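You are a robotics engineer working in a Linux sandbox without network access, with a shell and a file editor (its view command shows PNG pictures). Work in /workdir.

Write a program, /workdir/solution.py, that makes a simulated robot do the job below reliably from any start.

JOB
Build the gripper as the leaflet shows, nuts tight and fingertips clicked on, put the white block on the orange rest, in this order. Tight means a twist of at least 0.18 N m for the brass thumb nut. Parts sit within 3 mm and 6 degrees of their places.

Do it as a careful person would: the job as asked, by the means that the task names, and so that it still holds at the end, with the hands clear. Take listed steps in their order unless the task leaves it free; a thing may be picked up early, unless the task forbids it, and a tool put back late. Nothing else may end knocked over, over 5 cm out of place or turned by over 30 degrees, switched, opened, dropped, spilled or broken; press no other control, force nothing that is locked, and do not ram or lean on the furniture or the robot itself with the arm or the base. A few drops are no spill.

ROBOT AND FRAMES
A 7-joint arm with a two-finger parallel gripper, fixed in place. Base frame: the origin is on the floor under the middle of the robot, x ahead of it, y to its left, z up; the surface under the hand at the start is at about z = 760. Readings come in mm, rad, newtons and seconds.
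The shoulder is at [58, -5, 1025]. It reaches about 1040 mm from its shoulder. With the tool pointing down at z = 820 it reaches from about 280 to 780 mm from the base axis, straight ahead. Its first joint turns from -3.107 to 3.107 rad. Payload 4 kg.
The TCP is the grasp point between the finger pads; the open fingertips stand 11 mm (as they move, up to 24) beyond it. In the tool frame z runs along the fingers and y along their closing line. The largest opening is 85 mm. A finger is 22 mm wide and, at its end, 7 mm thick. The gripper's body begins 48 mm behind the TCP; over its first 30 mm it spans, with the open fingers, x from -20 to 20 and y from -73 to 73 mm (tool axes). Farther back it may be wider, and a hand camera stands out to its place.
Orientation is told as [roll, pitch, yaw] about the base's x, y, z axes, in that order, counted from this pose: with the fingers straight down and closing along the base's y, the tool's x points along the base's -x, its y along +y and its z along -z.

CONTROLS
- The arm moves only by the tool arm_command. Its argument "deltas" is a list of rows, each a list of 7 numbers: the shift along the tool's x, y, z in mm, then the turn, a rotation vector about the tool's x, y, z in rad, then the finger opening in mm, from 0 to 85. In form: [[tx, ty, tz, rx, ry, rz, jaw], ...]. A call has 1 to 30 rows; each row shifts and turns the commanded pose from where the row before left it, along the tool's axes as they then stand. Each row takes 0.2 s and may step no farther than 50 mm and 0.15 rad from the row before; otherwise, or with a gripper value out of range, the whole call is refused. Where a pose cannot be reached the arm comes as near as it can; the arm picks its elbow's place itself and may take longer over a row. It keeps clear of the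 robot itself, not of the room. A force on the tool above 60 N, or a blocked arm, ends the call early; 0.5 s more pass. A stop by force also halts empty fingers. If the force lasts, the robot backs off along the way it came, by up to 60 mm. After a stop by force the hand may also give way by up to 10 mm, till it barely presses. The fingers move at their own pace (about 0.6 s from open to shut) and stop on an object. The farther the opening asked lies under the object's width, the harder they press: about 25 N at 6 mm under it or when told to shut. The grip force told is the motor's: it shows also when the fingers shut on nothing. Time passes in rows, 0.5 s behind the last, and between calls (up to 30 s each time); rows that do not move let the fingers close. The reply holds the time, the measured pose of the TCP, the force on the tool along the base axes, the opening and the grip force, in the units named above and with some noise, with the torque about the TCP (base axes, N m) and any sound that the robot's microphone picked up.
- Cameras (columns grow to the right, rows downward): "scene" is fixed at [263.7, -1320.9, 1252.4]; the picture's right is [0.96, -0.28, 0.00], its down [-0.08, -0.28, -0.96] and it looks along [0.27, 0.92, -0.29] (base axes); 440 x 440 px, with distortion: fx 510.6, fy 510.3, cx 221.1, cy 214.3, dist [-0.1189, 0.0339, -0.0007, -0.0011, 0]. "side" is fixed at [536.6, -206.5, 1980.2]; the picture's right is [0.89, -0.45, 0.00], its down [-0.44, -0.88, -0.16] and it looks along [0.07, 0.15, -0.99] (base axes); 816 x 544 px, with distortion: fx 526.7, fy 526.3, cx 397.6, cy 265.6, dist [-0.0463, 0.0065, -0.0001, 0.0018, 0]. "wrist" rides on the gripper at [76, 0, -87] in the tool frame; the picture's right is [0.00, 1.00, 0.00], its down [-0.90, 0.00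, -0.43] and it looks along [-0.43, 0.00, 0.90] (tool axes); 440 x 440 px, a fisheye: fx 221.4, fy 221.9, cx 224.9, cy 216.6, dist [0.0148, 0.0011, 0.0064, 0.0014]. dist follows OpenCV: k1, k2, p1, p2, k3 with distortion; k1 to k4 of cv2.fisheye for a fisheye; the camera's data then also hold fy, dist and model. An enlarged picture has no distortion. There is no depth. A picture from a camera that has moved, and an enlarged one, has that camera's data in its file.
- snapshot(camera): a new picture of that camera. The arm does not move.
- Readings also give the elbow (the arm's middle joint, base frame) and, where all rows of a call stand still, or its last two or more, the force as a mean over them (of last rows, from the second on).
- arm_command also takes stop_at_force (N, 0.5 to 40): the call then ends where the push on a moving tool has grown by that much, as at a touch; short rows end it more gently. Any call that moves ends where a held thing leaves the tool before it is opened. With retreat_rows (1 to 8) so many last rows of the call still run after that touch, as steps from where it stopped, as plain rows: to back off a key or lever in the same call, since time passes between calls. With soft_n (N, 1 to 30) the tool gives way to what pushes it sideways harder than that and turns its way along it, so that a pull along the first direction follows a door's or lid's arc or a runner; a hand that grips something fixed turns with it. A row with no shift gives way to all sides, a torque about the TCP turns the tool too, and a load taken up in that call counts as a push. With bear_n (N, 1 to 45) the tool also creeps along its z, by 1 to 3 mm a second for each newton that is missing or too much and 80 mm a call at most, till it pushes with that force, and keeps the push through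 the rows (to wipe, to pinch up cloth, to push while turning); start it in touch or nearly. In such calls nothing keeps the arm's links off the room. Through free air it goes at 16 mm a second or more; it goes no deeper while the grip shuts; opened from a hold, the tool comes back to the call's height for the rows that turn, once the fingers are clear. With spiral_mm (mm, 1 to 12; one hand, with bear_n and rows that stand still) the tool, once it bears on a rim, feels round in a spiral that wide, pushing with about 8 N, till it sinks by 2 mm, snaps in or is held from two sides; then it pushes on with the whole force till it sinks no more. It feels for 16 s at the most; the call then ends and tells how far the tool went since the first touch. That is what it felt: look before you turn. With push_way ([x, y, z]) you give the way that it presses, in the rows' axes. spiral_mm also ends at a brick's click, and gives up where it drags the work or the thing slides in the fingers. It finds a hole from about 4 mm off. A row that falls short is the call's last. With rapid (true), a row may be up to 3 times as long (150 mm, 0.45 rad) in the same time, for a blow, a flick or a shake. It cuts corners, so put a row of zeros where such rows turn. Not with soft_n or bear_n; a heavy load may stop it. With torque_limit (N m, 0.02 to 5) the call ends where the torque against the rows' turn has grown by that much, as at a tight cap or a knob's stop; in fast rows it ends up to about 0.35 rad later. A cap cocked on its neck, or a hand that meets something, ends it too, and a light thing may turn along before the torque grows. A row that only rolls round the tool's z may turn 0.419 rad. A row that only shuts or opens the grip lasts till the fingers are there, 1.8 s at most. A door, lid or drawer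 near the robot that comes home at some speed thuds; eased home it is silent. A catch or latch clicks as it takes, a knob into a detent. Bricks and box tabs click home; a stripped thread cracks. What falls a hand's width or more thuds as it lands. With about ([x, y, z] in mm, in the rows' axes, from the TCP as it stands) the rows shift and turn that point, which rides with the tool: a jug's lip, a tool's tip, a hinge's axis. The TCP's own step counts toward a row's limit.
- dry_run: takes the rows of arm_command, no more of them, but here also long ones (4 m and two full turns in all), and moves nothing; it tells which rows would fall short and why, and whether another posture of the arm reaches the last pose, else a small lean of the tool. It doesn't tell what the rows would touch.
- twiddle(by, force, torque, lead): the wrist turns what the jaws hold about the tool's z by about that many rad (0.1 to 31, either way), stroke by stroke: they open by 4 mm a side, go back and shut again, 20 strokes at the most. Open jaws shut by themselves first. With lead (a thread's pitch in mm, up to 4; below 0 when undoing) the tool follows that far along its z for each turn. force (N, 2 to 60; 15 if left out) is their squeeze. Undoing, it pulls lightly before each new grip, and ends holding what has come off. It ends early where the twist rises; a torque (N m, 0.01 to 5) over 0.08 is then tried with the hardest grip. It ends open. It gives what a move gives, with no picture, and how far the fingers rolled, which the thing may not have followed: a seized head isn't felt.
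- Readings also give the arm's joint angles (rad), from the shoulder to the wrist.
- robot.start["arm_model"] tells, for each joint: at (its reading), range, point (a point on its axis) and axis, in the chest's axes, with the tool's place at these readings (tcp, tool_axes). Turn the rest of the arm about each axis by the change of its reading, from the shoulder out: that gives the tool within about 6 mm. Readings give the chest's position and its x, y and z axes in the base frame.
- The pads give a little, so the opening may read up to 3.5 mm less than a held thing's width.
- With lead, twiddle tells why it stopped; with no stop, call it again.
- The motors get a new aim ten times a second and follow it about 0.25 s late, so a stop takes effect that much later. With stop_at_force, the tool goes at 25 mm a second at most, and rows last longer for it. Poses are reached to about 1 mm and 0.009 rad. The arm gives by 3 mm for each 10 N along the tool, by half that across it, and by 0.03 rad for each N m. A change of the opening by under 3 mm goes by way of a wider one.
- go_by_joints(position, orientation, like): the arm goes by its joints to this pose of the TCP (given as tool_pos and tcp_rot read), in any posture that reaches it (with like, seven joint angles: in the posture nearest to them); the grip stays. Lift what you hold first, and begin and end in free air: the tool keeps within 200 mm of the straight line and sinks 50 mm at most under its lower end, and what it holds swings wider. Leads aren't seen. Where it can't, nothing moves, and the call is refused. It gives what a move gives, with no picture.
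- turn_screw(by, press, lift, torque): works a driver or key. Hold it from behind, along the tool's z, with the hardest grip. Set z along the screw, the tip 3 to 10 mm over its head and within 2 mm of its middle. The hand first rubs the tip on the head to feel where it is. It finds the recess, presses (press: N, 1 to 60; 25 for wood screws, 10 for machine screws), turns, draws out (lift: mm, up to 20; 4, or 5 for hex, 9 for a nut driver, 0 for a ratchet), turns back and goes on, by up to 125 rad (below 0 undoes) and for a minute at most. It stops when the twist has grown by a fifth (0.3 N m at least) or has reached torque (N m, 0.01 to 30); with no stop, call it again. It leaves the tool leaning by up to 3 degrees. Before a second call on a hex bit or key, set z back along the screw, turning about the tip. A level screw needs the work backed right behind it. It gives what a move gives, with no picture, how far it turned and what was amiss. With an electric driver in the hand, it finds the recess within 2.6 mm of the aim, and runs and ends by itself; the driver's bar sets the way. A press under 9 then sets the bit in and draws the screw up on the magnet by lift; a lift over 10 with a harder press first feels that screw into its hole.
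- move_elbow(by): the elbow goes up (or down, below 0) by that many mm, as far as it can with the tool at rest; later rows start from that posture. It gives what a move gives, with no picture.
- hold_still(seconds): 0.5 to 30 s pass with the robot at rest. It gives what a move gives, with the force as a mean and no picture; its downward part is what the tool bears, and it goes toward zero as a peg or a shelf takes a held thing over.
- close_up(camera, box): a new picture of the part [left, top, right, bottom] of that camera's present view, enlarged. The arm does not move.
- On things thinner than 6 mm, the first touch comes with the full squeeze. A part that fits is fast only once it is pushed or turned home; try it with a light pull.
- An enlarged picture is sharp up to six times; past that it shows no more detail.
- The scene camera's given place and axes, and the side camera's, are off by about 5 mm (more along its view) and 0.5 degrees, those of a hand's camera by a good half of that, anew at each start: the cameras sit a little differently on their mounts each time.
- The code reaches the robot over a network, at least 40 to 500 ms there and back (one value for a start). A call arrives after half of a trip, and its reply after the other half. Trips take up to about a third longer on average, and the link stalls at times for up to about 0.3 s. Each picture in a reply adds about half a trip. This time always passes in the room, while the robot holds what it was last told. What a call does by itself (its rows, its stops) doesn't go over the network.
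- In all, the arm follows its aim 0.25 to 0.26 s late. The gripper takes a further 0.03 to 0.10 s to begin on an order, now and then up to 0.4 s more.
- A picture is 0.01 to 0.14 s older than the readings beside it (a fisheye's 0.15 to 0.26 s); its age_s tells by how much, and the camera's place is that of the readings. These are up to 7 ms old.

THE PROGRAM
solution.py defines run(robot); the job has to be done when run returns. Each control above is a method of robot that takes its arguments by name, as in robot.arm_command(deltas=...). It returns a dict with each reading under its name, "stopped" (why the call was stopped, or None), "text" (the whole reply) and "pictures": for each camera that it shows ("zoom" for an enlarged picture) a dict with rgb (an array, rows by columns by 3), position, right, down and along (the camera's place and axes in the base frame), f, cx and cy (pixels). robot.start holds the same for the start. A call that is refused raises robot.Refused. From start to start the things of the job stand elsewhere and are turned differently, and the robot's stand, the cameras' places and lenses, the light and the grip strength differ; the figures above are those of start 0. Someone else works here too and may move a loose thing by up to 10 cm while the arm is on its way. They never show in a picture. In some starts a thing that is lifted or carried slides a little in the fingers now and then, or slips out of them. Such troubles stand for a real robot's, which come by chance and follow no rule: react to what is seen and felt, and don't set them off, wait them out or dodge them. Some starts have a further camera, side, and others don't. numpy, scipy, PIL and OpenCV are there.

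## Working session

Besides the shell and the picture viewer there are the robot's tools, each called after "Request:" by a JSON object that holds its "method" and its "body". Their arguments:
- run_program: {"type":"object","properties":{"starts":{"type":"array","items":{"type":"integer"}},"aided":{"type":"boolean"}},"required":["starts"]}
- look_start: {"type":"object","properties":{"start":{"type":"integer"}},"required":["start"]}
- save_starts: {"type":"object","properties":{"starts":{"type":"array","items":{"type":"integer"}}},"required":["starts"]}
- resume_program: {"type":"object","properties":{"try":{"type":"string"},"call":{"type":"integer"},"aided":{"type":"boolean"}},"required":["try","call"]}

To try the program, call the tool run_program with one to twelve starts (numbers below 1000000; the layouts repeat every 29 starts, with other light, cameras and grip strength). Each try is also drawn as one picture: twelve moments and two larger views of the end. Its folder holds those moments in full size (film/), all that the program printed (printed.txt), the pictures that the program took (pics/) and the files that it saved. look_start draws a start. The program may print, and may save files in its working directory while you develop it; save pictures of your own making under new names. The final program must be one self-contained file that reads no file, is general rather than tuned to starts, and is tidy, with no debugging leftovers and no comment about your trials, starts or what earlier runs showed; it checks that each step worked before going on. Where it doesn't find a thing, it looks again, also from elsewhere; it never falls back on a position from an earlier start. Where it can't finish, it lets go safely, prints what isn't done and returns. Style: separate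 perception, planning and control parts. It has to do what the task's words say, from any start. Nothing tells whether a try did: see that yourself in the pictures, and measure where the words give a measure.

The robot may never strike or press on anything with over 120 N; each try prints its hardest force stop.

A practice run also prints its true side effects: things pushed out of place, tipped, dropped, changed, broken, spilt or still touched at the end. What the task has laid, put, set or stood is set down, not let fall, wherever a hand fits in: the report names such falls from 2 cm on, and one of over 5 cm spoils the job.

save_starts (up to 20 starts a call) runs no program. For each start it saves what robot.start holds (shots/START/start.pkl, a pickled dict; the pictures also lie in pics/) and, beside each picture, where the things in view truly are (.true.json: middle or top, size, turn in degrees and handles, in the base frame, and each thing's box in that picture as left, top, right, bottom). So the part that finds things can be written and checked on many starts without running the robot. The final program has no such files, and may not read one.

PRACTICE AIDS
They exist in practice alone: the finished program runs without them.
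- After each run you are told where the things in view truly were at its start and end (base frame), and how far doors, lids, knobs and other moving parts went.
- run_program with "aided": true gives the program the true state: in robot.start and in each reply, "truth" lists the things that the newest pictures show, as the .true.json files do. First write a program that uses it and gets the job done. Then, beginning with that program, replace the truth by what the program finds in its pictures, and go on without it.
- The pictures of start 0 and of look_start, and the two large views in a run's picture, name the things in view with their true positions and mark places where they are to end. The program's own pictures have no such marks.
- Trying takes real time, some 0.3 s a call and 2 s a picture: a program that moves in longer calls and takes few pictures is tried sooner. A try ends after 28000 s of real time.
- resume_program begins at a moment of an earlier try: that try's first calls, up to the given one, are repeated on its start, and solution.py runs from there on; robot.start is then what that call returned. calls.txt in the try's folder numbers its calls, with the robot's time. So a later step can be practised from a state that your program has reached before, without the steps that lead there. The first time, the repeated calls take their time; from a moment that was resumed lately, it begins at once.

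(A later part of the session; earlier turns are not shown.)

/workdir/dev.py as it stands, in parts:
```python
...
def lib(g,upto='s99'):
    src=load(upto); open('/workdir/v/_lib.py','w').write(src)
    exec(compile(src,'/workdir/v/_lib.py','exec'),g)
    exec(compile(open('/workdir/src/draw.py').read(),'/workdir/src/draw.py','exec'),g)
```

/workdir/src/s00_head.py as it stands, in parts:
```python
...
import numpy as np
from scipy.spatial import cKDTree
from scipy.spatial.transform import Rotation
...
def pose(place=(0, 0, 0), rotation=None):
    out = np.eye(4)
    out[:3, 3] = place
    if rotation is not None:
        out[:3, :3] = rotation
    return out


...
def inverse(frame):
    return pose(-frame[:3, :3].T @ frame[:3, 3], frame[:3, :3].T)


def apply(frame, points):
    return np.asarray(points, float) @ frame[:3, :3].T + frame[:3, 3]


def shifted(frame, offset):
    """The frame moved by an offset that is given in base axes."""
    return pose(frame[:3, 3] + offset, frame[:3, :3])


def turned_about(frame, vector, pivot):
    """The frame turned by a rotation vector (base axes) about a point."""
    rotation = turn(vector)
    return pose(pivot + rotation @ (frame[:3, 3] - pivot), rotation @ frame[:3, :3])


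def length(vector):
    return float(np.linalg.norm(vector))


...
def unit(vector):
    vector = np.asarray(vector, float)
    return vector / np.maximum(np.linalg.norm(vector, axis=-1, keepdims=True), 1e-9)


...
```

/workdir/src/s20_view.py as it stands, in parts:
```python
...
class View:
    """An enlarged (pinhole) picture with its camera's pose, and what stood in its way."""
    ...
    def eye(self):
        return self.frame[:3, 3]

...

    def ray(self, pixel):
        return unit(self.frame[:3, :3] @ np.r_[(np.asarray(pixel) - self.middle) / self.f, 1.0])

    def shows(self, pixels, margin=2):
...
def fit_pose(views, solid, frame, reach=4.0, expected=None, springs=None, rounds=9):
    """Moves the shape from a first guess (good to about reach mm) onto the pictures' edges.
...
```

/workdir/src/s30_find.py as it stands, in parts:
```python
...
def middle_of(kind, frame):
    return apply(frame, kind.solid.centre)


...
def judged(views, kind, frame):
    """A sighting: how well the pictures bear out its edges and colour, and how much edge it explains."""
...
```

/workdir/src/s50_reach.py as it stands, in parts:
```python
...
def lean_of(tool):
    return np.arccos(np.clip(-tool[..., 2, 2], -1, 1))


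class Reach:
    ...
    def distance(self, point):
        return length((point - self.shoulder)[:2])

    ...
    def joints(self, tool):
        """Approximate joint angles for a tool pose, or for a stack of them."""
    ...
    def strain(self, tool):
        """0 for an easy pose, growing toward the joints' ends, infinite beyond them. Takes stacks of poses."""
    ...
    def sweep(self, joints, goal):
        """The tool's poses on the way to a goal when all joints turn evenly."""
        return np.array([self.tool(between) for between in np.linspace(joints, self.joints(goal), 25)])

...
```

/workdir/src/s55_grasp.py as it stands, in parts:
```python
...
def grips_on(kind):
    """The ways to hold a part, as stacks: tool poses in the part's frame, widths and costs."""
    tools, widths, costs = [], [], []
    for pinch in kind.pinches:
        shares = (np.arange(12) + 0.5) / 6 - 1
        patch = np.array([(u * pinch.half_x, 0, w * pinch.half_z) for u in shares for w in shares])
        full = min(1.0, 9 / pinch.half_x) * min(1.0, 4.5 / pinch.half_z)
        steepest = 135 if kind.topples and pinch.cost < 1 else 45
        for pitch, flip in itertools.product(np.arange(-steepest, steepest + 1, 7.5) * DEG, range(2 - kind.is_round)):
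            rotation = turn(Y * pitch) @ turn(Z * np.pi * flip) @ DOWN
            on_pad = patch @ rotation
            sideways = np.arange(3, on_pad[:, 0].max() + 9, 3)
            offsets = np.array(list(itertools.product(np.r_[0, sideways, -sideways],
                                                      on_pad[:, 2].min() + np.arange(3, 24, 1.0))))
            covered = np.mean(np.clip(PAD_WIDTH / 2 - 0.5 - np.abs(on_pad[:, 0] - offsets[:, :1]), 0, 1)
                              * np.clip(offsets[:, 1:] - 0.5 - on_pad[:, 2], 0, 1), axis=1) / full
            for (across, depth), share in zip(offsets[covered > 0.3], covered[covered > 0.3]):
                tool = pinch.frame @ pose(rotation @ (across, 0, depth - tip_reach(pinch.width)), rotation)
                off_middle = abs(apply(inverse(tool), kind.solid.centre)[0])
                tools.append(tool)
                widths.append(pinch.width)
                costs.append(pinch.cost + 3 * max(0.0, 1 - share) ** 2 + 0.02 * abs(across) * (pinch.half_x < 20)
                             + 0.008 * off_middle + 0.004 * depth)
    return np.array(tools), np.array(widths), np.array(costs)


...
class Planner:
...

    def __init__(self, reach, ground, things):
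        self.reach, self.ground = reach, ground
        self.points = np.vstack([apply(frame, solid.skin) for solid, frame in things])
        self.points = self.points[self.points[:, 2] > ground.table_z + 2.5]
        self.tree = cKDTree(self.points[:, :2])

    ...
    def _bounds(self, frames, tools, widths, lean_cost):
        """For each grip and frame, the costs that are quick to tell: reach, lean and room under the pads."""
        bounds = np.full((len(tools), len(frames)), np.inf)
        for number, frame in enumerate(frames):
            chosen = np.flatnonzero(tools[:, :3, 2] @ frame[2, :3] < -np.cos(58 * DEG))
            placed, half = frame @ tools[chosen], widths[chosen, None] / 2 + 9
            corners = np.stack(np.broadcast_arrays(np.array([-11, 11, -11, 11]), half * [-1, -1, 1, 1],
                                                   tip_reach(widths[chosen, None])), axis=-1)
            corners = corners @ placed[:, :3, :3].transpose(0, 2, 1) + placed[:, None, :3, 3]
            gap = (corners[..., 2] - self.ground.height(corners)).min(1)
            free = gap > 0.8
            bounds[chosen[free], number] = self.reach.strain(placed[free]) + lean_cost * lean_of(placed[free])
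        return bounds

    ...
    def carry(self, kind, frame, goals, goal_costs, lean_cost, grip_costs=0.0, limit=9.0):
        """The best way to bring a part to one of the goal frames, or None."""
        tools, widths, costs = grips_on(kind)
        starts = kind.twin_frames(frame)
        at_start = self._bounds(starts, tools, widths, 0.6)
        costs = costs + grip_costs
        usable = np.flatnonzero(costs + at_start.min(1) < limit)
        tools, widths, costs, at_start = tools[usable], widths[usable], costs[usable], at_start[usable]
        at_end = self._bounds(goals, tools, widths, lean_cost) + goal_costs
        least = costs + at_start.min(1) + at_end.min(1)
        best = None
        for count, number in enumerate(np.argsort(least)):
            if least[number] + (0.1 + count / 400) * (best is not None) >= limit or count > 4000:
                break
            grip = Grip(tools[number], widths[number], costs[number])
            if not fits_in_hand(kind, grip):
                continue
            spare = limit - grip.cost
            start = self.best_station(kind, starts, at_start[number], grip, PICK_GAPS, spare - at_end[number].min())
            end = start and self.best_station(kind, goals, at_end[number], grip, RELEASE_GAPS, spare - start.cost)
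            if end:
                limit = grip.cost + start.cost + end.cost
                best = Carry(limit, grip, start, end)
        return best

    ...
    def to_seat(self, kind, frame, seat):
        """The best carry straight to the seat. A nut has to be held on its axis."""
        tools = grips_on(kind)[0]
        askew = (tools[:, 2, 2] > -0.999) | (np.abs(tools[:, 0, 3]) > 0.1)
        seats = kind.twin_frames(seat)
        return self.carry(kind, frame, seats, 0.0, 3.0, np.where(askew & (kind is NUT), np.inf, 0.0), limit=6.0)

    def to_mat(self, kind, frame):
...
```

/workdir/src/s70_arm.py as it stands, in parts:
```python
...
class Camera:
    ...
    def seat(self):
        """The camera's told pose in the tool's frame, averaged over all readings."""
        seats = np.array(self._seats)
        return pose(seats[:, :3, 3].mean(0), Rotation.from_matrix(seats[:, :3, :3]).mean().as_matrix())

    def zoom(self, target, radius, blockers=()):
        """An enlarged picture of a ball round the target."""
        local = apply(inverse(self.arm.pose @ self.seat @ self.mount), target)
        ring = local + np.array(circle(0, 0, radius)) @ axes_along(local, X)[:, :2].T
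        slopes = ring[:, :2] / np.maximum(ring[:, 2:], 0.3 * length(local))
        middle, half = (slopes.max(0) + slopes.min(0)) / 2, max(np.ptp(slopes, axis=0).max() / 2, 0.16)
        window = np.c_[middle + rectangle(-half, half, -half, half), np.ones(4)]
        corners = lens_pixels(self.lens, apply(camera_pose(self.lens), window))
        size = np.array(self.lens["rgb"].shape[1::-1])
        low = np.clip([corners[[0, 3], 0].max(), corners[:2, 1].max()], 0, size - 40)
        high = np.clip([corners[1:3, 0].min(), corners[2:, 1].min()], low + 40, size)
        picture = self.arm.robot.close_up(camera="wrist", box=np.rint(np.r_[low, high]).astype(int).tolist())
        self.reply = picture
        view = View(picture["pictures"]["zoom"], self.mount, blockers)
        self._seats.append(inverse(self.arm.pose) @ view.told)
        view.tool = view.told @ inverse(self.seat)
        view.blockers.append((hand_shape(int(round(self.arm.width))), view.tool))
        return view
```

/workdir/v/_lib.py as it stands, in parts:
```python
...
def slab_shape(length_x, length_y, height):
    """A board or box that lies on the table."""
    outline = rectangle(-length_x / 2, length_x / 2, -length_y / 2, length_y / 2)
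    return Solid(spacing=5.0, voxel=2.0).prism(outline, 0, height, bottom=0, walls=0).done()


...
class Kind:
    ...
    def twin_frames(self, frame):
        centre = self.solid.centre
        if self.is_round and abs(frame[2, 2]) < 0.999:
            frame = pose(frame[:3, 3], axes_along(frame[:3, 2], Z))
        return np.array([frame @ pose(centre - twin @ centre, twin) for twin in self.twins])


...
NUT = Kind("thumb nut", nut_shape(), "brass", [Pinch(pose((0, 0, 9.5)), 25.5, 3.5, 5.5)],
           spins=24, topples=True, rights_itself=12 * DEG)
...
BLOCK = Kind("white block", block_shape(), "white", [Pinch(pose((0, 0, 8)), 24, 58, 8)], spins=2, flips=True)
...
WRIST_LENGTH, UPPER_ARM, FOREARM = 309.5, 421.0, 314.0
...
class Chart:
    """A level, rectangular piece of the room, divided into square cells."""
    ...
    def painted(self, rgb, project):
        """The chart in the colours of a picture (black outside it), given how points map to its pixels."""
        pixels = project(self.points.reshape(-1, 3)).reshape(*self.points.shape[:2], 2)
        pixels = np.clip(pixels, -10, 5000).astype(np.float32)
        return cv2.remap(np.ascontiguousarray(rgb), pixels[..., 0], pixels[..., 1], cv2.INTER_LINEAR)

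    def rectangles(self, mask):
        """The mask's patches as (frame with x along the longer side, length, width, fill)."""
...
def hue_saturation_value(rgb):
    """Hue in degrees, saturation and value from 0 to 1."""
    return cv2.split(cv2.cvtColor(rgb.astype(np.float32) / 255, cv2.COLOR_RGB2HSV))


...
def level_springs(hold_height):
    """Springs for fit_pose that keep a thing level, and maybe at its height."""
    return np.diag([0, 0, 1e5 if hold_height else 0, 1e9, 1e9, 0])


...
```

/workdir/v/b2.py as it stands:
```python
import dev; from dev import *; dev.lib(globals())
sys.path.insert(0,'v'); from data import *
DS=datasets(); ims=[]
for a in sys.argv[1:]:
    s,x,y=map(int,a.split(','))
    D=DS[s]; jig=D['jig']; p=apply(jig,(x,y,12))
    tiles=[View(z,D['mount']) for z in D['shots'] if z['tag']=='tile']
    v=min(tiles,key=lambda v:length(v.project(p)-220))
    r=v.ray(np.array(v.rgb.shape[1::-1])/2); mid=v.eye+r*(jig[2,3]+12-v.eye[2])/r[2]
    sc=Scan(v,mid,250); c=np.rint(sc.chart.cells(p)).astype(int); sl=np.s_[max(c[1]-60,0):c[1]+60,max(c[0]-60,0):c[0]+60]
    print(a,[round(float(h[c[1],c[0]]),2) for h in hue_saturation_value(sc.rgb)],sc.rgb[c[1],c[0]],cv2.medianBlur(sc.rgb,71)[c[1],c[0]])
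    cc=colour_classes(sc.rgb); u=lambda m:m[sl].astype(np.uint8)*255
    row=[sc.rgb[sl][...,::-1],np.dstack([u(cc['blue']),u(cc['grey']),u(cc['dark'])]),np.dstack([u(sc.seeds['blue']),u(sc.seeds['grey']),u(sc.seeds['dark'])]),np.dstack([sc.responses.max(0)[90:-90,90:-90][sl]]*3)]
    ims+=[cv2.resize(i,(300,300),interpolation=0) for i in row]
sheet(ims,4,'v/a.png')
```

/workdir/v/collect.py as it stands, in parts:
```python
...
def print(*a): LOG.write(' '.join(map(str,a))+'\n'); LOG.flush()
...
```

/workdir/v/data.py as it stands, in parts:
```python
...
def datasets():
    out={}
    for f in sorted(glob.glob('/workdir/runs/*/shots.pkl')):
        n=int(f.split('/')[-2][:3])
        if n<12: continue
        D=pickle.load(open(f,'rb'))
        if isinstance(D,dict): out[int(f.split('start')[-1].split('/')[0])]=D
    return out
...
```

```bash
cd /workdir
python - <<'EOF'
p='src/s55_grasp.py'; s=open(p).read()
s=s.replace('''    """The ways to hold a part, as stacks: tool poses in the part's frame, widths and costs."""
    tools, widths, costs = [], [], []
''','''    """The ways to hold a part, as stacks: tool poses in its frame, widths, costs, and which are firm."""
    grips = []
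''')
s=s.replace('''                tools.append(tool)
                widths.append(pinch.width)
                costs.append(pinch.cost + 3 * max(0.0, 1 - share) ** 2 + 0.02 * abs(across) * (pinch.half_x < 20)
                             + 0.008 * off_middle + 0.004 * depth)
    return np.array(tools), np.array(widths), np.array(costs)
''','''                cost = (pinch.cost + 3 * max(0.0, 1 - share) ** 2 + 0.02 * abs(across) * (pinch.half_x < 20)
                        + 0.008 * off_middle + 0.004 * depth)
                grips.append((tool, pinch.width, cost, pinch.cost < 0.5 and share > 0.5))
    return tuple(np.array(column) for column in zip(*grips))
''')
s=s.replace("tools, widths, costs = grips_on(kind)","tools, widths, costs, _ = grips_on(kind)")
s=s.replace('''        """The best carry straight to the seat. A nut has to be held on its axis."""
        tools = grips_on(kind)[0]
        askew = (tools[:, 2, 2] > -0.999) | (np.abs(tools[:, 0, 3]) > 0.1)
        seats = kind.twin_frames(seat)
        return self.carry(kind, frame, seats, 0.0, 3.0, np.where(askew & (kind is NUT), np.inf, 0.0), limit=6.0)
''','''        """The best carry straight to the seat, with a firm hold. A nut has to be held on its axis."""
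        tools, _, _, fit = grips_on(kind)
        if kind is NUT:
            fit = fit & (tools[:, 2, 2] < -0.999) & (np.abs(tools[:, 0, 3]) < 0.1)
        return self.carry(kind, frame, kind.twin_frames(seat), 0.0, 4.0, np.where(fit, 0.0, np.inf), limit=5.0)
''')
s=s.replace('''    def __init__(self, reach, ground, things):
        self.reach, self.ground = reach, ground
        self.points = np.vstack([apply(frame, solid.skin) for solid, frame in things])
        self.points = self.points[self.points[:, 2] > ground.table_z + 2.5]
''','''    def __init__(self, reach, ground, things, failed_tools=()):
        self.reach, self.ground, self.failed_tools = reach, ground, failed_tools
        self.points = np.vstack([apply(frame, solid.skin) for solid, frame in things])
        self.points = self.points[self.points[:, 2] > ground.table_z + 2.5]
''')
s=s.replace('''            bounds[chosen[free], number] = self.reach.strain(placed[free]) + lean_cost * lean_of(placed[free])
''','''            placed = placed[free]
            cost = self.reach.strain(placed) + lean_cost * lean_of(placed)
            for failed in self.failed_tools:
                cost += 1.2 * ((np.linalg.norm(placed[:, :3, 3] - failed[:3, 3], axis=1) < 8)
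                               & (np.abs(placed[:, :3, 1] @ failed[:3, 1]) > 0.9) & (placed[:, :3, 2] @ failed[:3, 2] > 0.97))
            bounds[chosen[free], number] = cost
''')
open(p,'w').write(s)

p='src/s50_reach.py'; s=open(p).read()
s+='''

class Airspace:
    """How high the hand has to fly over the bench."""

    CELL, CELLS = 10.0, 260

    def __init__(self, reach, table_z, things):
        self.reach = reach
        heights = np.full((self.CELLS, self.CELLS), table_z + 30, np.float32)
        for solid, frame in things:
            points = apply(frame, solid.skin)
            np.maximum.at(heights, self._cells(points), points[:, 2])
        self.heights = cv2.dilate(heights, np.ones((5, 5), np.uint8))

    def _cells(self, points):
        cells = np.clip(points[..., :2] / self.CELL + self.CELLS / 2, 0, self.CELLS - 1).astype(int)
        return cells[..., 0], cells[..., 1]

    def headroom(self, tools, body):
        """The least height of points that ride with the tool over what is below them, at any of the tool's poses."""
        points = body @ np.swapaxes(tools[..., :3, :3], -1, -2) + tools[..., None, :3, 3]
        return float(np.min(points[..., 2] - self.heights[self._cells(points)]))

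    def raised(self, tool, height):
        """The tool lifted to a height at least, and drawn in or leant where the arm is too short for that."""
        tool = shifted(tool, Z * max(0.0, height - tool[2, 3]))
        outward = unit((tool[:3, 3] - self.reach.shoulder) * (1, 1, 0))
        way = -1 if self.reach.distance(tool[:3, 3] - WRIST_LENGTH * tool[:3, 2]) > 450 else 1
        for _ in range(20):
            if np.isfinite(self.reach.strain(tool)):
                break
            tool = shifted(tool, 4 * way * outward)
        return tool

    def route(self, start, joints, goal, body):
        """The poses over the start and over the goal between which the arm can swing freely."""
        for height in np.arange(min(start[2, 3], goal[2, 3]), 1250, 12):
            first, last = self.raised(start, height), self.raised(goal, height)
            posture = joints + self.reach.joints(first) - self.reach.joints(start)
            if self.headroom(np.concatenate([[first, last], self.reach.sweep(posture, last)]), body) > 14:
                break
        return first, last
'''
open(p,'w').write(s)

p='src/s30_find.py'; s=open(p).read()
s+='''

def find_block(view, table_z):
    """The best sighting of the white block in a wide picture, at whatever height it lies, or None."""
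    chart = Chart(pose(view.ground_point(table_z)), 330, 330, 1.5)
    _, saturation, value = hue_saturation_value(chart.painted(view.rgb, view.project))
    white = cv2.morphologyEx(((saturation < 0.15) & (value > 0.6)).astype(np.uint8), cv2.MORPH_OPEN, np.ones((9, 9)))
    size, sightings = BLOCK.solid.high - BLOCK.solid.low, []
    for patch, long_side, short_side, fill in chart.rectangles(white):
        for top in table_z + size[2] + np.arange(0, 200, 15):
            scale = (view.eye[2] - top) / (view.eye[2] - table_z)
            spare = size[0] - scale * long_side
            if fill > 0.8 and 0.9 < scale * short_side / size[1] < 1.35 and -14 < spare < 55:
                middle = view.eye + scale * (patch[:3, 3] - view.eye) - Z * size[2]
                for end in (-1, 1) if spare > 8 else (0,):
                    guess = pose(middle + end * spare / 2 * patch[:3, 0], patch[:3, :3])
                    sightings.append(judged([view], BLOCK, fit_pose([view], BLOCK.solid, guess, 5,
                                                                    springs=level_springs(False))))
    return max(sightings, key=lambda sighting: sighting.grade, default=None)


def find_carton(view, block, table_z):
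    """The box on which the block lies, as (solid, frame); a generous one if its outline is unclear."""
    chart = Chart(block, 220, 160, 2.0)
    hue, saturation, value = hue_saturation_value(chart.painted(view.rgb, view.project))
    light = (value > 0.5) & (((hue > 20) & (hue < 55) & (saturation < 0.6)) | (saturation < 0.15))
    frame, size = block, (270, 120)
    for patch, *sides, fill in chart.rectangles(cv2.morphologyEx(light.astype(np.uint8), cv2.MORPH_OPEN, np.ones((9, 9)))):
        if fill > 0.8 and sides[1] < 150 and np.all(np.abs(apply(inverse(patch), block[:3, 3])[:2]) < np.divide(sides, 2)):
            frame, size = patch, sides
    height = block[2, 3] - table_z
    return slab_shape(*size, height), shifted(frame, -Z * height)


def find_in_hand(view, kind, expected):
    """Where a held part is: it can have slid along the pads and turned about the closing line."""
    axes, pivot = view.tool[:3, :3], view.tool[:3, 3] + 18 * view.tool[:3, 2]

    def fitted(guess, reach, slide_springs):
        springs = [axes @ np.diag(stiffness) @ axes.T for stiffness in (slide_springs, (3e6, 2e3, 3e6))]
        return judged([view], kind, fit_pose([view], kind.solid, guess, reach, expected, block_diag(*springs)))

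    best = fitted(expected, 1.5, (150, 300, 80))
    if best.grade < 0.55 or length(middle_of(kind, best.frame) - middle_of(kind, expected)) > 1.2:
        for slide, pitch in itertools.product((0 * X, 3 * Z, 7 * Z, 3 * X, -3 * X), (0, -0.15, 0.15)):
            other = fitted(shifted(turned_about(expected, axes[:, 1] * pitch, pivot), axes @ slide), 3.0, (10, 300, 2))
            if other.grade > best.grade + 0.03:
                best = other
    return best
'''
open(p,'w').write(s)
p='src/s00_head.py'; s=open(p).read()
s=s.replace("from scipy.spatial import cKDTree","from scipy.linalg import block_diag\nfrom scipy.spatial import cKDTree")
open(p,'w').write(s)
p='src/s20_view.py'; s=open(p).read()
s=s.replace('''    def ray(self, pixel):
        return unit(self.frame[:3, :3] @ np.r_[(np.asarray(pixel) - self.middle) / self.f, 1.0])
''','''    def ground_point(self, z):
        """What the middle of the picture shows at a given height."""
        ray = self.frame[:3, :3] @ np.r_[(np.array(self.rgb.shape[1::-1]) / 2 - self.middle) / self.f, 1.0]
        return self.eye + ray * (z - self.eye[2]) / ray[2]
''')
open(p,'w').write(s)
p='src/s70_arm.py'; s=open(p).read()
s=s.replace("        self.reply = picture\n","")
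open(p,'w').write(s)
EOF
sed -i 's/r=v.ray(np.array(v.rgb.shape\[1::-1\])\/2); mid=v.eye+r\*(jig\[2,3\]+12-v.eye\[2\])\/r\[2\]/mid=v.ground_point(jig[2,3]+12)/' v/b1.py v/b2.py
cat > v/b5.py <<'EOF'
import dev; from dev import *; dev.lib(globals())
sys.path.insert(0,'v'); from data import *
np.set_printoptions(precision=0,suppress=True,linewidth=200)
DS=datasets()
for s,D in sorted(DS.items()):
    t=[t for t in D['truth'] if 'block' in t['name']][0]; t0=time.time()
    vs=[View(z,D['mount']) for z in D['shots'] if z['tag']=='tile']
    r=sorted([(x.grade,i,x) for i,v in enumerate(vs) for x in [find_block(v,760)] if x],key=lambda e:-e[0])
    c=find_carton(vs[r[0][1]],r[0][2].frame,760)
    print(s,[('%.2f'%g,i,middle_of(BLOCK,x.frame)-t['centre']) for g,i,x in r[:2]],2*c[0].high[:2],'%.0fs'%(time.time()-t0))
EOF
./py v/b5.py | sed 's/array//g' | tr -s ' '
```

```text
0 [('0.68', 3, ([-3., 1., 7.])), ('0.54', 7, ([-290., -225., -14.]))] [270. 120.] 1s
1 [('0.88', 3, ([-1., 0., 7.]))] [136. 70.] 0s
2 [('0.46', 3, ([-26., 2., 0.]))] [114. 72.] 1s
3 [('0.74', 3, ([-1., 1., 9.]))] [126. 44.] 1s
4 [('0.79', 3, ([-0., 0., 3.]))] [270. 120.] 0s
5 [('0.81', 3, ([-1., 1., 2.]))] [194. 70.] 0s
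6 [('0.78', 3, ([-0., 2., 6.])), ('0.66', 7, ([-222., -223., -2.]))] [126. 70.] 1s
7 [('0.78', 3, ([-23., 1., 7.]))] [270. 120.] 1s
8 [('0.78', 3, ([-1., -1., 3.])), ('0.66', 7, ([-221., -257., -3.]))] [162. 72.] 1s
9 [('0.84', 3, ([-0., 1., 2.]))] [192. 72.] 0s
10 [('0.85', 3, ([1., 0., 8.]))] [138. 70.] 0s
11 [('0.76', 3, ([-1., -1., 2.])), ('0.70', 7, ([-192., -228., 0.]))] [154. 73.] 1s
12 [('0.60', 3, ([-3., 1., 5.])), ('0.59', 7, ([-250., -237., -12.]))] [98. 70.] 1s
15 [('0.59', 7, ([-269., -218., -5.])), ('0.45', 3, ([ 3., -3., -17.]))] [270. 120.] 1s
16 [('0.48', 3, ([ 4., -3., -10.]))] [180. 77.] 0s
17 [('0.82', 3, ([-1., 1., 2.])), ('0.68', 7, ([-190., -213., -3.]))] [270. 120.] 0s
19 [('0.84', 3, ([-0., -1., 2.]))] [192. 72.] 0s
20 [('0.85', 3, ([-1., -0., 2.]))] [194. 70.] 0s
22 [('0.77', 3, ([-2., -1., 2.]))] [270. 120.] 0s
24 [('0.79', 3, ([-4., -0., 12.])), ('0.67', 7, ([-238., -223., 36.]))] [142. 70.] 1s
```

```bash
cd /workdir && ls src v && wc -l src/* && cat mk py && cat src/s00_head.py src/s10_solid.py
```

```text
src:
base.py
draw.py
s00_head.py
s10_solid.py
s15_shapes.py
s20_view.py
s25_bench.py
s30_find.py
s50_reach.py
s55_grasp.py
s70_arm.py

v:
_lib.py
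a.png
a1.py
a2.py
a3.py
a4.py
b.png
b1.py
b2.py
b3.py
b4.py
b5.py
ba.py
c1.py
c2.py
c27.npy
c3.py
collect.py
data.py
fj.py
fj2.py
fp.py
g.py
jig.pkl
jig2.pkl
jr.py
lay.py
leaf.png
leaf1.png
leaf2.png
leaf3.png
leaf4.png
leaf5.png
leaf6.png
p0.png
p1.png
p2.png
p3.png
p4.png
p5.png
p6.png
pfit.py
poses_a.pkl
poses_b.pkl
rect.py
side0.png
side1.png
sight1.pkl
sight10.pkl
sight11.pkl
sight12.pkl
sight15.pkl
sight17.pkl
sight2.pkl
sight24.pkl
sight3.pkl
sight6.pkl
sight7.pkl
sight8.pkl
st.py
t1.png
t1.py
t10.png
t11.png
t12.png
t15.png
t17.png
t2.png
t2.py
t24.png
t3.png
t3.py
t4.py
t5.py
t6.png
t7.png
t8.png
x1.py
   83 src/base.py
   18 src/draw.py
  104 src/s00_head.py
  162 src/s10_solid.py
  226 src/s15_shapes.py
  159 src/s20_view.py
  131 src/s25_bench.py
  397 src/s30_find.py
  124 src/s50_reach.py
  203 src/s55_grasp.py
  123 src/s70_arm.py
 1730 total
#!/bin/bash
# mk script.py : aided dev solution = lib + script ;  mk : final solution
cd /workdir
if [ -z "$1" ]; then cat src/s[0-9][0-9]_*.py > solution.py
else (cat src/s[0-9][0-9]_*.py; echo; echo "import pickle,sys,os,time"; cat src/draw.py "$@") > solution.py; fi
python -m py_compile solution.py && wc -l solution.py
#!/bin/bash
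cd /workdir; PYTHONPATH=/workdir:$PYTHONPATH exec python "$@"
"""Builds the gripper of the leaflet on its jig and lays the white block on the orange rest.

The file has five parts: geometry helpers, the shapes of the parts, perception (fitting those
shapes to the hand camera's pictures), planning (reach, clearance, grasps) and control.
Lengths are in mm, angles in rad, poses are 4 x 4 matrices in the base frame.
"""
import itertools
from collections import namedtuple
from functools import cached_property, lru_cache, partial

import cv2
import numpy as np
from scipy.linalg import block_diag
from scipy.spatial import cKDTree
from scipy.spatial.transform import Rotation

# ======================================================================================
# Geometry helpers
# ======================================================================================

X, Y, Z = np.eye(3)
DEG = np.pi / 180


def turn(vector):
    """Rotation matrix of a rotation vector."""
    return cv2.Rodrigues(np.asarray(vector, float))[0]


def turn_vector(rotation):
    """Rotation vector of a rotation matrix."""
    return Rotation.from_matrix(rotation[:3, :3]).as_rotvec()


def pose(place=(0, 0, 0), rotation=None):
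    out = np.eye(4)
    out[:3, 3] = place
    if rotation is not None:
        out[:3, :3] = rotation
    return out


def flat_pose(x, y, z, yaw=0.0):
    return pose((x, y, z), turn(Z * yaw))


def inverse(frame):
    return pose(-frame[:3, :3].T @ frame[:3, 3], frame[:3, :3].T)


def apply(frame, points):
    return np.asarray(points, float) @ frame[:3, :3].T + frame[:3, 3]


def shifted(frame, offset):
    """The frame moved by an offset that is given in base axes."""
    return pose(frame[:3, 3] + offset, frame[:3, :3])


def turned_about(frame, vector, pivot):
    """The frame turned by a rotation vector (base axes) about a point."""
    rotation = turn(vector)
    return pose(pivot + rotation @ (frame[:3, 3] - pivot), rotation @ frame[:3, :3])


def length(vector):
    return float(np.linalg.norm(vector))


def dot(a, b):
    return np.sum(a * b, axis=-1)


def unit(vector):
    vector = np.asarray(vector, float)
    return vector / np.maximum(np.linalg.norm(vector, axis=-1, keepdims=True), 1e-9)


def wrap(angle):
    return (angle + np.pi) % (2 * np.pi) - np.pi


def heading(vector):
    return float(np.arctan2(vector[1], vector[0]))


def angle_between(a, b):
    return float(np.arccos(np.clip(unit(a) @ unit(b), -1, 1)))


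def shortest_turn(a, b):
    """Rotation vector that brings direction a to direction b."""
    axis = np.cross(a, b)
    if length(axis) < 1e-9:
        axis = np.cross(a, X if abs(unit(a)[0]) < 0.9 else Y)
    return unit(axis) * angle_between(a, b)


def axes_along(z_axis, x_hint):
    """Right-handed axes with the given z and with x as near to the hint as can be."""
    z_axis = unit(z_axis)
    y_axis = unit(np.cross(z_axis, x_hint))
    return np.column_stack([np.cross(y_axis, z_axis), y_axis, z_axis])


# ======================================================================================
# Shapes
# ======================================================================================

def arc(x, y, radius, start, end):
    """Points on a circle from one angle to another (degrees)."""
    angles = np.radians(np.linspace(start, end, int(np.ceil(abs(end - start) / 12.01)) + 1))
    return [(x + radius * np.cos(a), y + radius * np.sin(a)) for a in angles]


def circle(x, y, radius):
    return arc(x, y, radius, 0, 360)[:-1]


def rectangle(x0, x1, y0, y1):
    return [(x0, y0), (x1, y0), (x1, y1), (x0, y1)]


def mirrored(outline):
    return [(x, -y) for x, y in outline[::-1]]


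def spread_along(outline, spacing):
    """Evenly spread points on a closed outline, and the outline's direction at each."""
    corners = np.array(outline, float)
    sides = np.roll(corners, -1, 0) - corners
    lengths = np.linalg.norm(sides, axis=1)
    ends = np.cumsum(lengths)
    count = max(12, int(ends[-1] / spacing))
    along = (np.arange(count) + 0.5) * ends[-1] / count
    side = np.searchsorted(ends, along)
    share = 1 - (ends[side] - along) / lengths[side]
    return corners[side] + share[:, None] * sides[side], unit(sides[side])


def at_height(flat_points, z):
    return np.c_[np.asarray(flat_points, float), np.full(len(flat_points), z)]


class Solid:
    """A rigid shape made of upright prisms and cones.

    It keeps points along its edges, each with the edge's direction and the normals of the two
    faces that meet there, and a voxel grid that tells what the shape hides.
    """

    def __init__(self, spacing=1.5, voxel=0.5):
        self.spacing, self.voxel = spacing, voxel
        self.pieces, self._rows = [], []

    def _add(self, points, tangents, normals_a, normals_b, crease, weight):
        columns = np.broadcast_arrays(points, tangents, normals_a, normals_b)
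        tags = np.broadcast_to([crease, weight], (len(points), 2))
        self._rows.append(np.hstack(columns + (tags,)))

    def rim(self, outline, z, facing, weight=1.0):
        """The edge round a face that looks up (1) or down (-1), or a painted line round the walls (0).

        The outline runs anticlockwise round the material.
        """
        places, directions = spread_along(outline, self.spacing)
        points, tangents = at_height(places, z), at_height(directions, 0)
        outward = np.cross(tangents, Z)
        self._add(points, tangents, Z * facing if facing else outward, outward, True, weight)
        return self

    def prism(self, outline, z0, z1, holes=(), top=1.0, bottom=0.6, walls=1.0, upper=None):
        """An extruded outline (tapering to upper, if given); the weights tell how clear its edges are."""
        low, high = at_height(outline, z0), at_height(upper or outline, z1)
        for ring, z, facing, weight in ((high, z1, 1, top), (low, z0, -1, bottom)):
            if weight:
                self.rim(ring[:, :2], z, facing, weight)
                for hole in holes:
                    self.rim(hole[::-1], z, facing, weight)
        after = unit(np.cross(np.roll(low, -1, 0) - low, high - low))
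        before = np.roll(after, 1, 0)
        crease = np.sum(after * before, axis=1) < np.cos(28 * DEG)
        convex = np.cross(before, after)[:, 2] > 0
        count = max(1, int((z1 - z0) / self.spacing))
        for share in (np.arange(count) + 0.5) / count if walls else ():
            for is_crease in (True, False):
                keep = convex & (crease == is_crease)
                if keep.any():
                    self._add((low + share * (high - low))[keep], unit(high - low)[keep],
                              before[keep], after[keep], is_crease, walls)
        self.pieces.append(((low[:, :2] + high[:, :2]) / 2, z0, z1))
        return self

    def pin(self, x, y, radius, z0, z1, taper=0.0, tip_radius=None, foot=0.0):
        """An upright round pin, whose last part may taper."""
        shank = circle(x, y, radius)
        self.prism(shank, z0, z1 - taper, top=0.0 if taper else 1.0, bottom=foot)
        if taper:
            self.prism(shank, z1 - taper, z1, bottom=0, upper=circle(x, y, tip_radius))
        return self

    def done(self):
        rows = np.vstack(self._rows)
        self.points, self.tangents, self.normals_a, self.normals_b = np.split(rows[:, :12], 4, axis=1)
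        self.crease, self.weights = rows[:, 12] > 0, rows[:, 13]
        self.corners = np.vstack([at_height(outline, z) for outline, z0, z1 in self.pieces for z in (z0, z1)])
        self.low, self.high = self.corners.min(0), self.corners.max(0)
        self.centre = (self.low + self.high) / 2
        self.radius = float(np.linalg.norm(self.corners - self.centre, axis=1).max())
        return self

    def _inside(self, outline):
        """The columns of the voxel grid that stand well inside an outline."""
        mask = np.zeros(np.ceil((self.high - self.low)[:2] / self.voxel).astype(int) + 3, np.uint8)
        cells = (outline - self.low[:2]) / self.voxel + 1
        cv2.fillPoly(mask, [np.round(cells[:, ::-1] * 16).astype(np.int32)], 1, shift=4)
        return cv2.erode(mask, np.ones((3, 3), np.uint8)) > 0

    @cached_property
    def grid(self):
        """Voxels that lie well inside the shape, with an empty border."""
        grid = np.zeros(np.ceil((self.high - self.low) / self.voxel).astype(int) + 3, bool)
        for outline, z0, z1 in self.pieces:
            first, last = (np.array([z0, z1]) - self.low[2]) / self.voxel + 1
            grid[self._inside(outline), int(np.ceil(first + 0.5)):int(np.floor(last + 0.5))] = True
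        return grid

    @cached_property
    def skin(self):
        """Points all over the shape's surface."""
        patches, every = [], int(round(3 / self.voxel))
        for outline, z0, z1 in self.pieces:
            ring = np.vstack([spread_along(outline, self.spacing)[0], outline[:8]])
            patches += [at_height(ring, z) for z in np.linspace(z0, z1, int((z1 - z0) / 4) + 2)]
            face = (np.argwhere(self._inside(outline)[::every, ::every]) * every - 1) * self.voxel + self.low[:2]
            patches += [at_height(face, z0), at_height(face, z1)]
        return np.vstack(patches)

    def contains(self, points):
        cells = np.clip(np.rint((points - self.low) / self.voxel + 1), 0, np.array(self.grid.shape) - 1).astype(int)
        return self.grid[cells[..., 0], cells[..., 1], cells[..., 2]]

    def hides(self, points, eye):
        """Which of the points (in the shape's frame) the shape hides from the eye."""
        rays = unit(eye - points) + 1e-9
        to_low, to_high = (self.low - points) / rays, (self.high - points) / rays
        enter = np.maximum(np.minimum(to_low, to_high).max(1), 2 * self.voxel)
        leave = np.minimum(np.maximum(to_low, to_high).min(1), np.linalg.norm(eye - points, axis=1))
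        hidden = leave > enter
        if hidden.any():
            span = (leave - enter)[hidden]
            steps = enter[hidden, None] + span[:, None] * np.linspace(0, 1, int(min(60, span.max() / 1.2)) + 2)
            hidden[hidden] = self.contains(points[hidden, None] + steps[..., None] * rays[hidden, None]).any(1)
        return hidden

    def edges_seen_from(self, eye):
        """Indices of the edge points that show from the eye, and which of them are outline."""
        rays = unit(eye - self.points)
        front_a = np.sum(self.normals_a * rays, axis=1) > 0
        front_b = np.sum(self.normals_b * rays, axis=1) > 0
        outline = front_a != front_b
        across = np.abs(np.sum(self.tangents * rays, axis=1)) < 0.96
        index = np.flatnonzero((outline | (front_a & front_b & self.crease)) & across)
        index = index[~self.hides(self.points[index], eye)]
        return index, outline[index]
```

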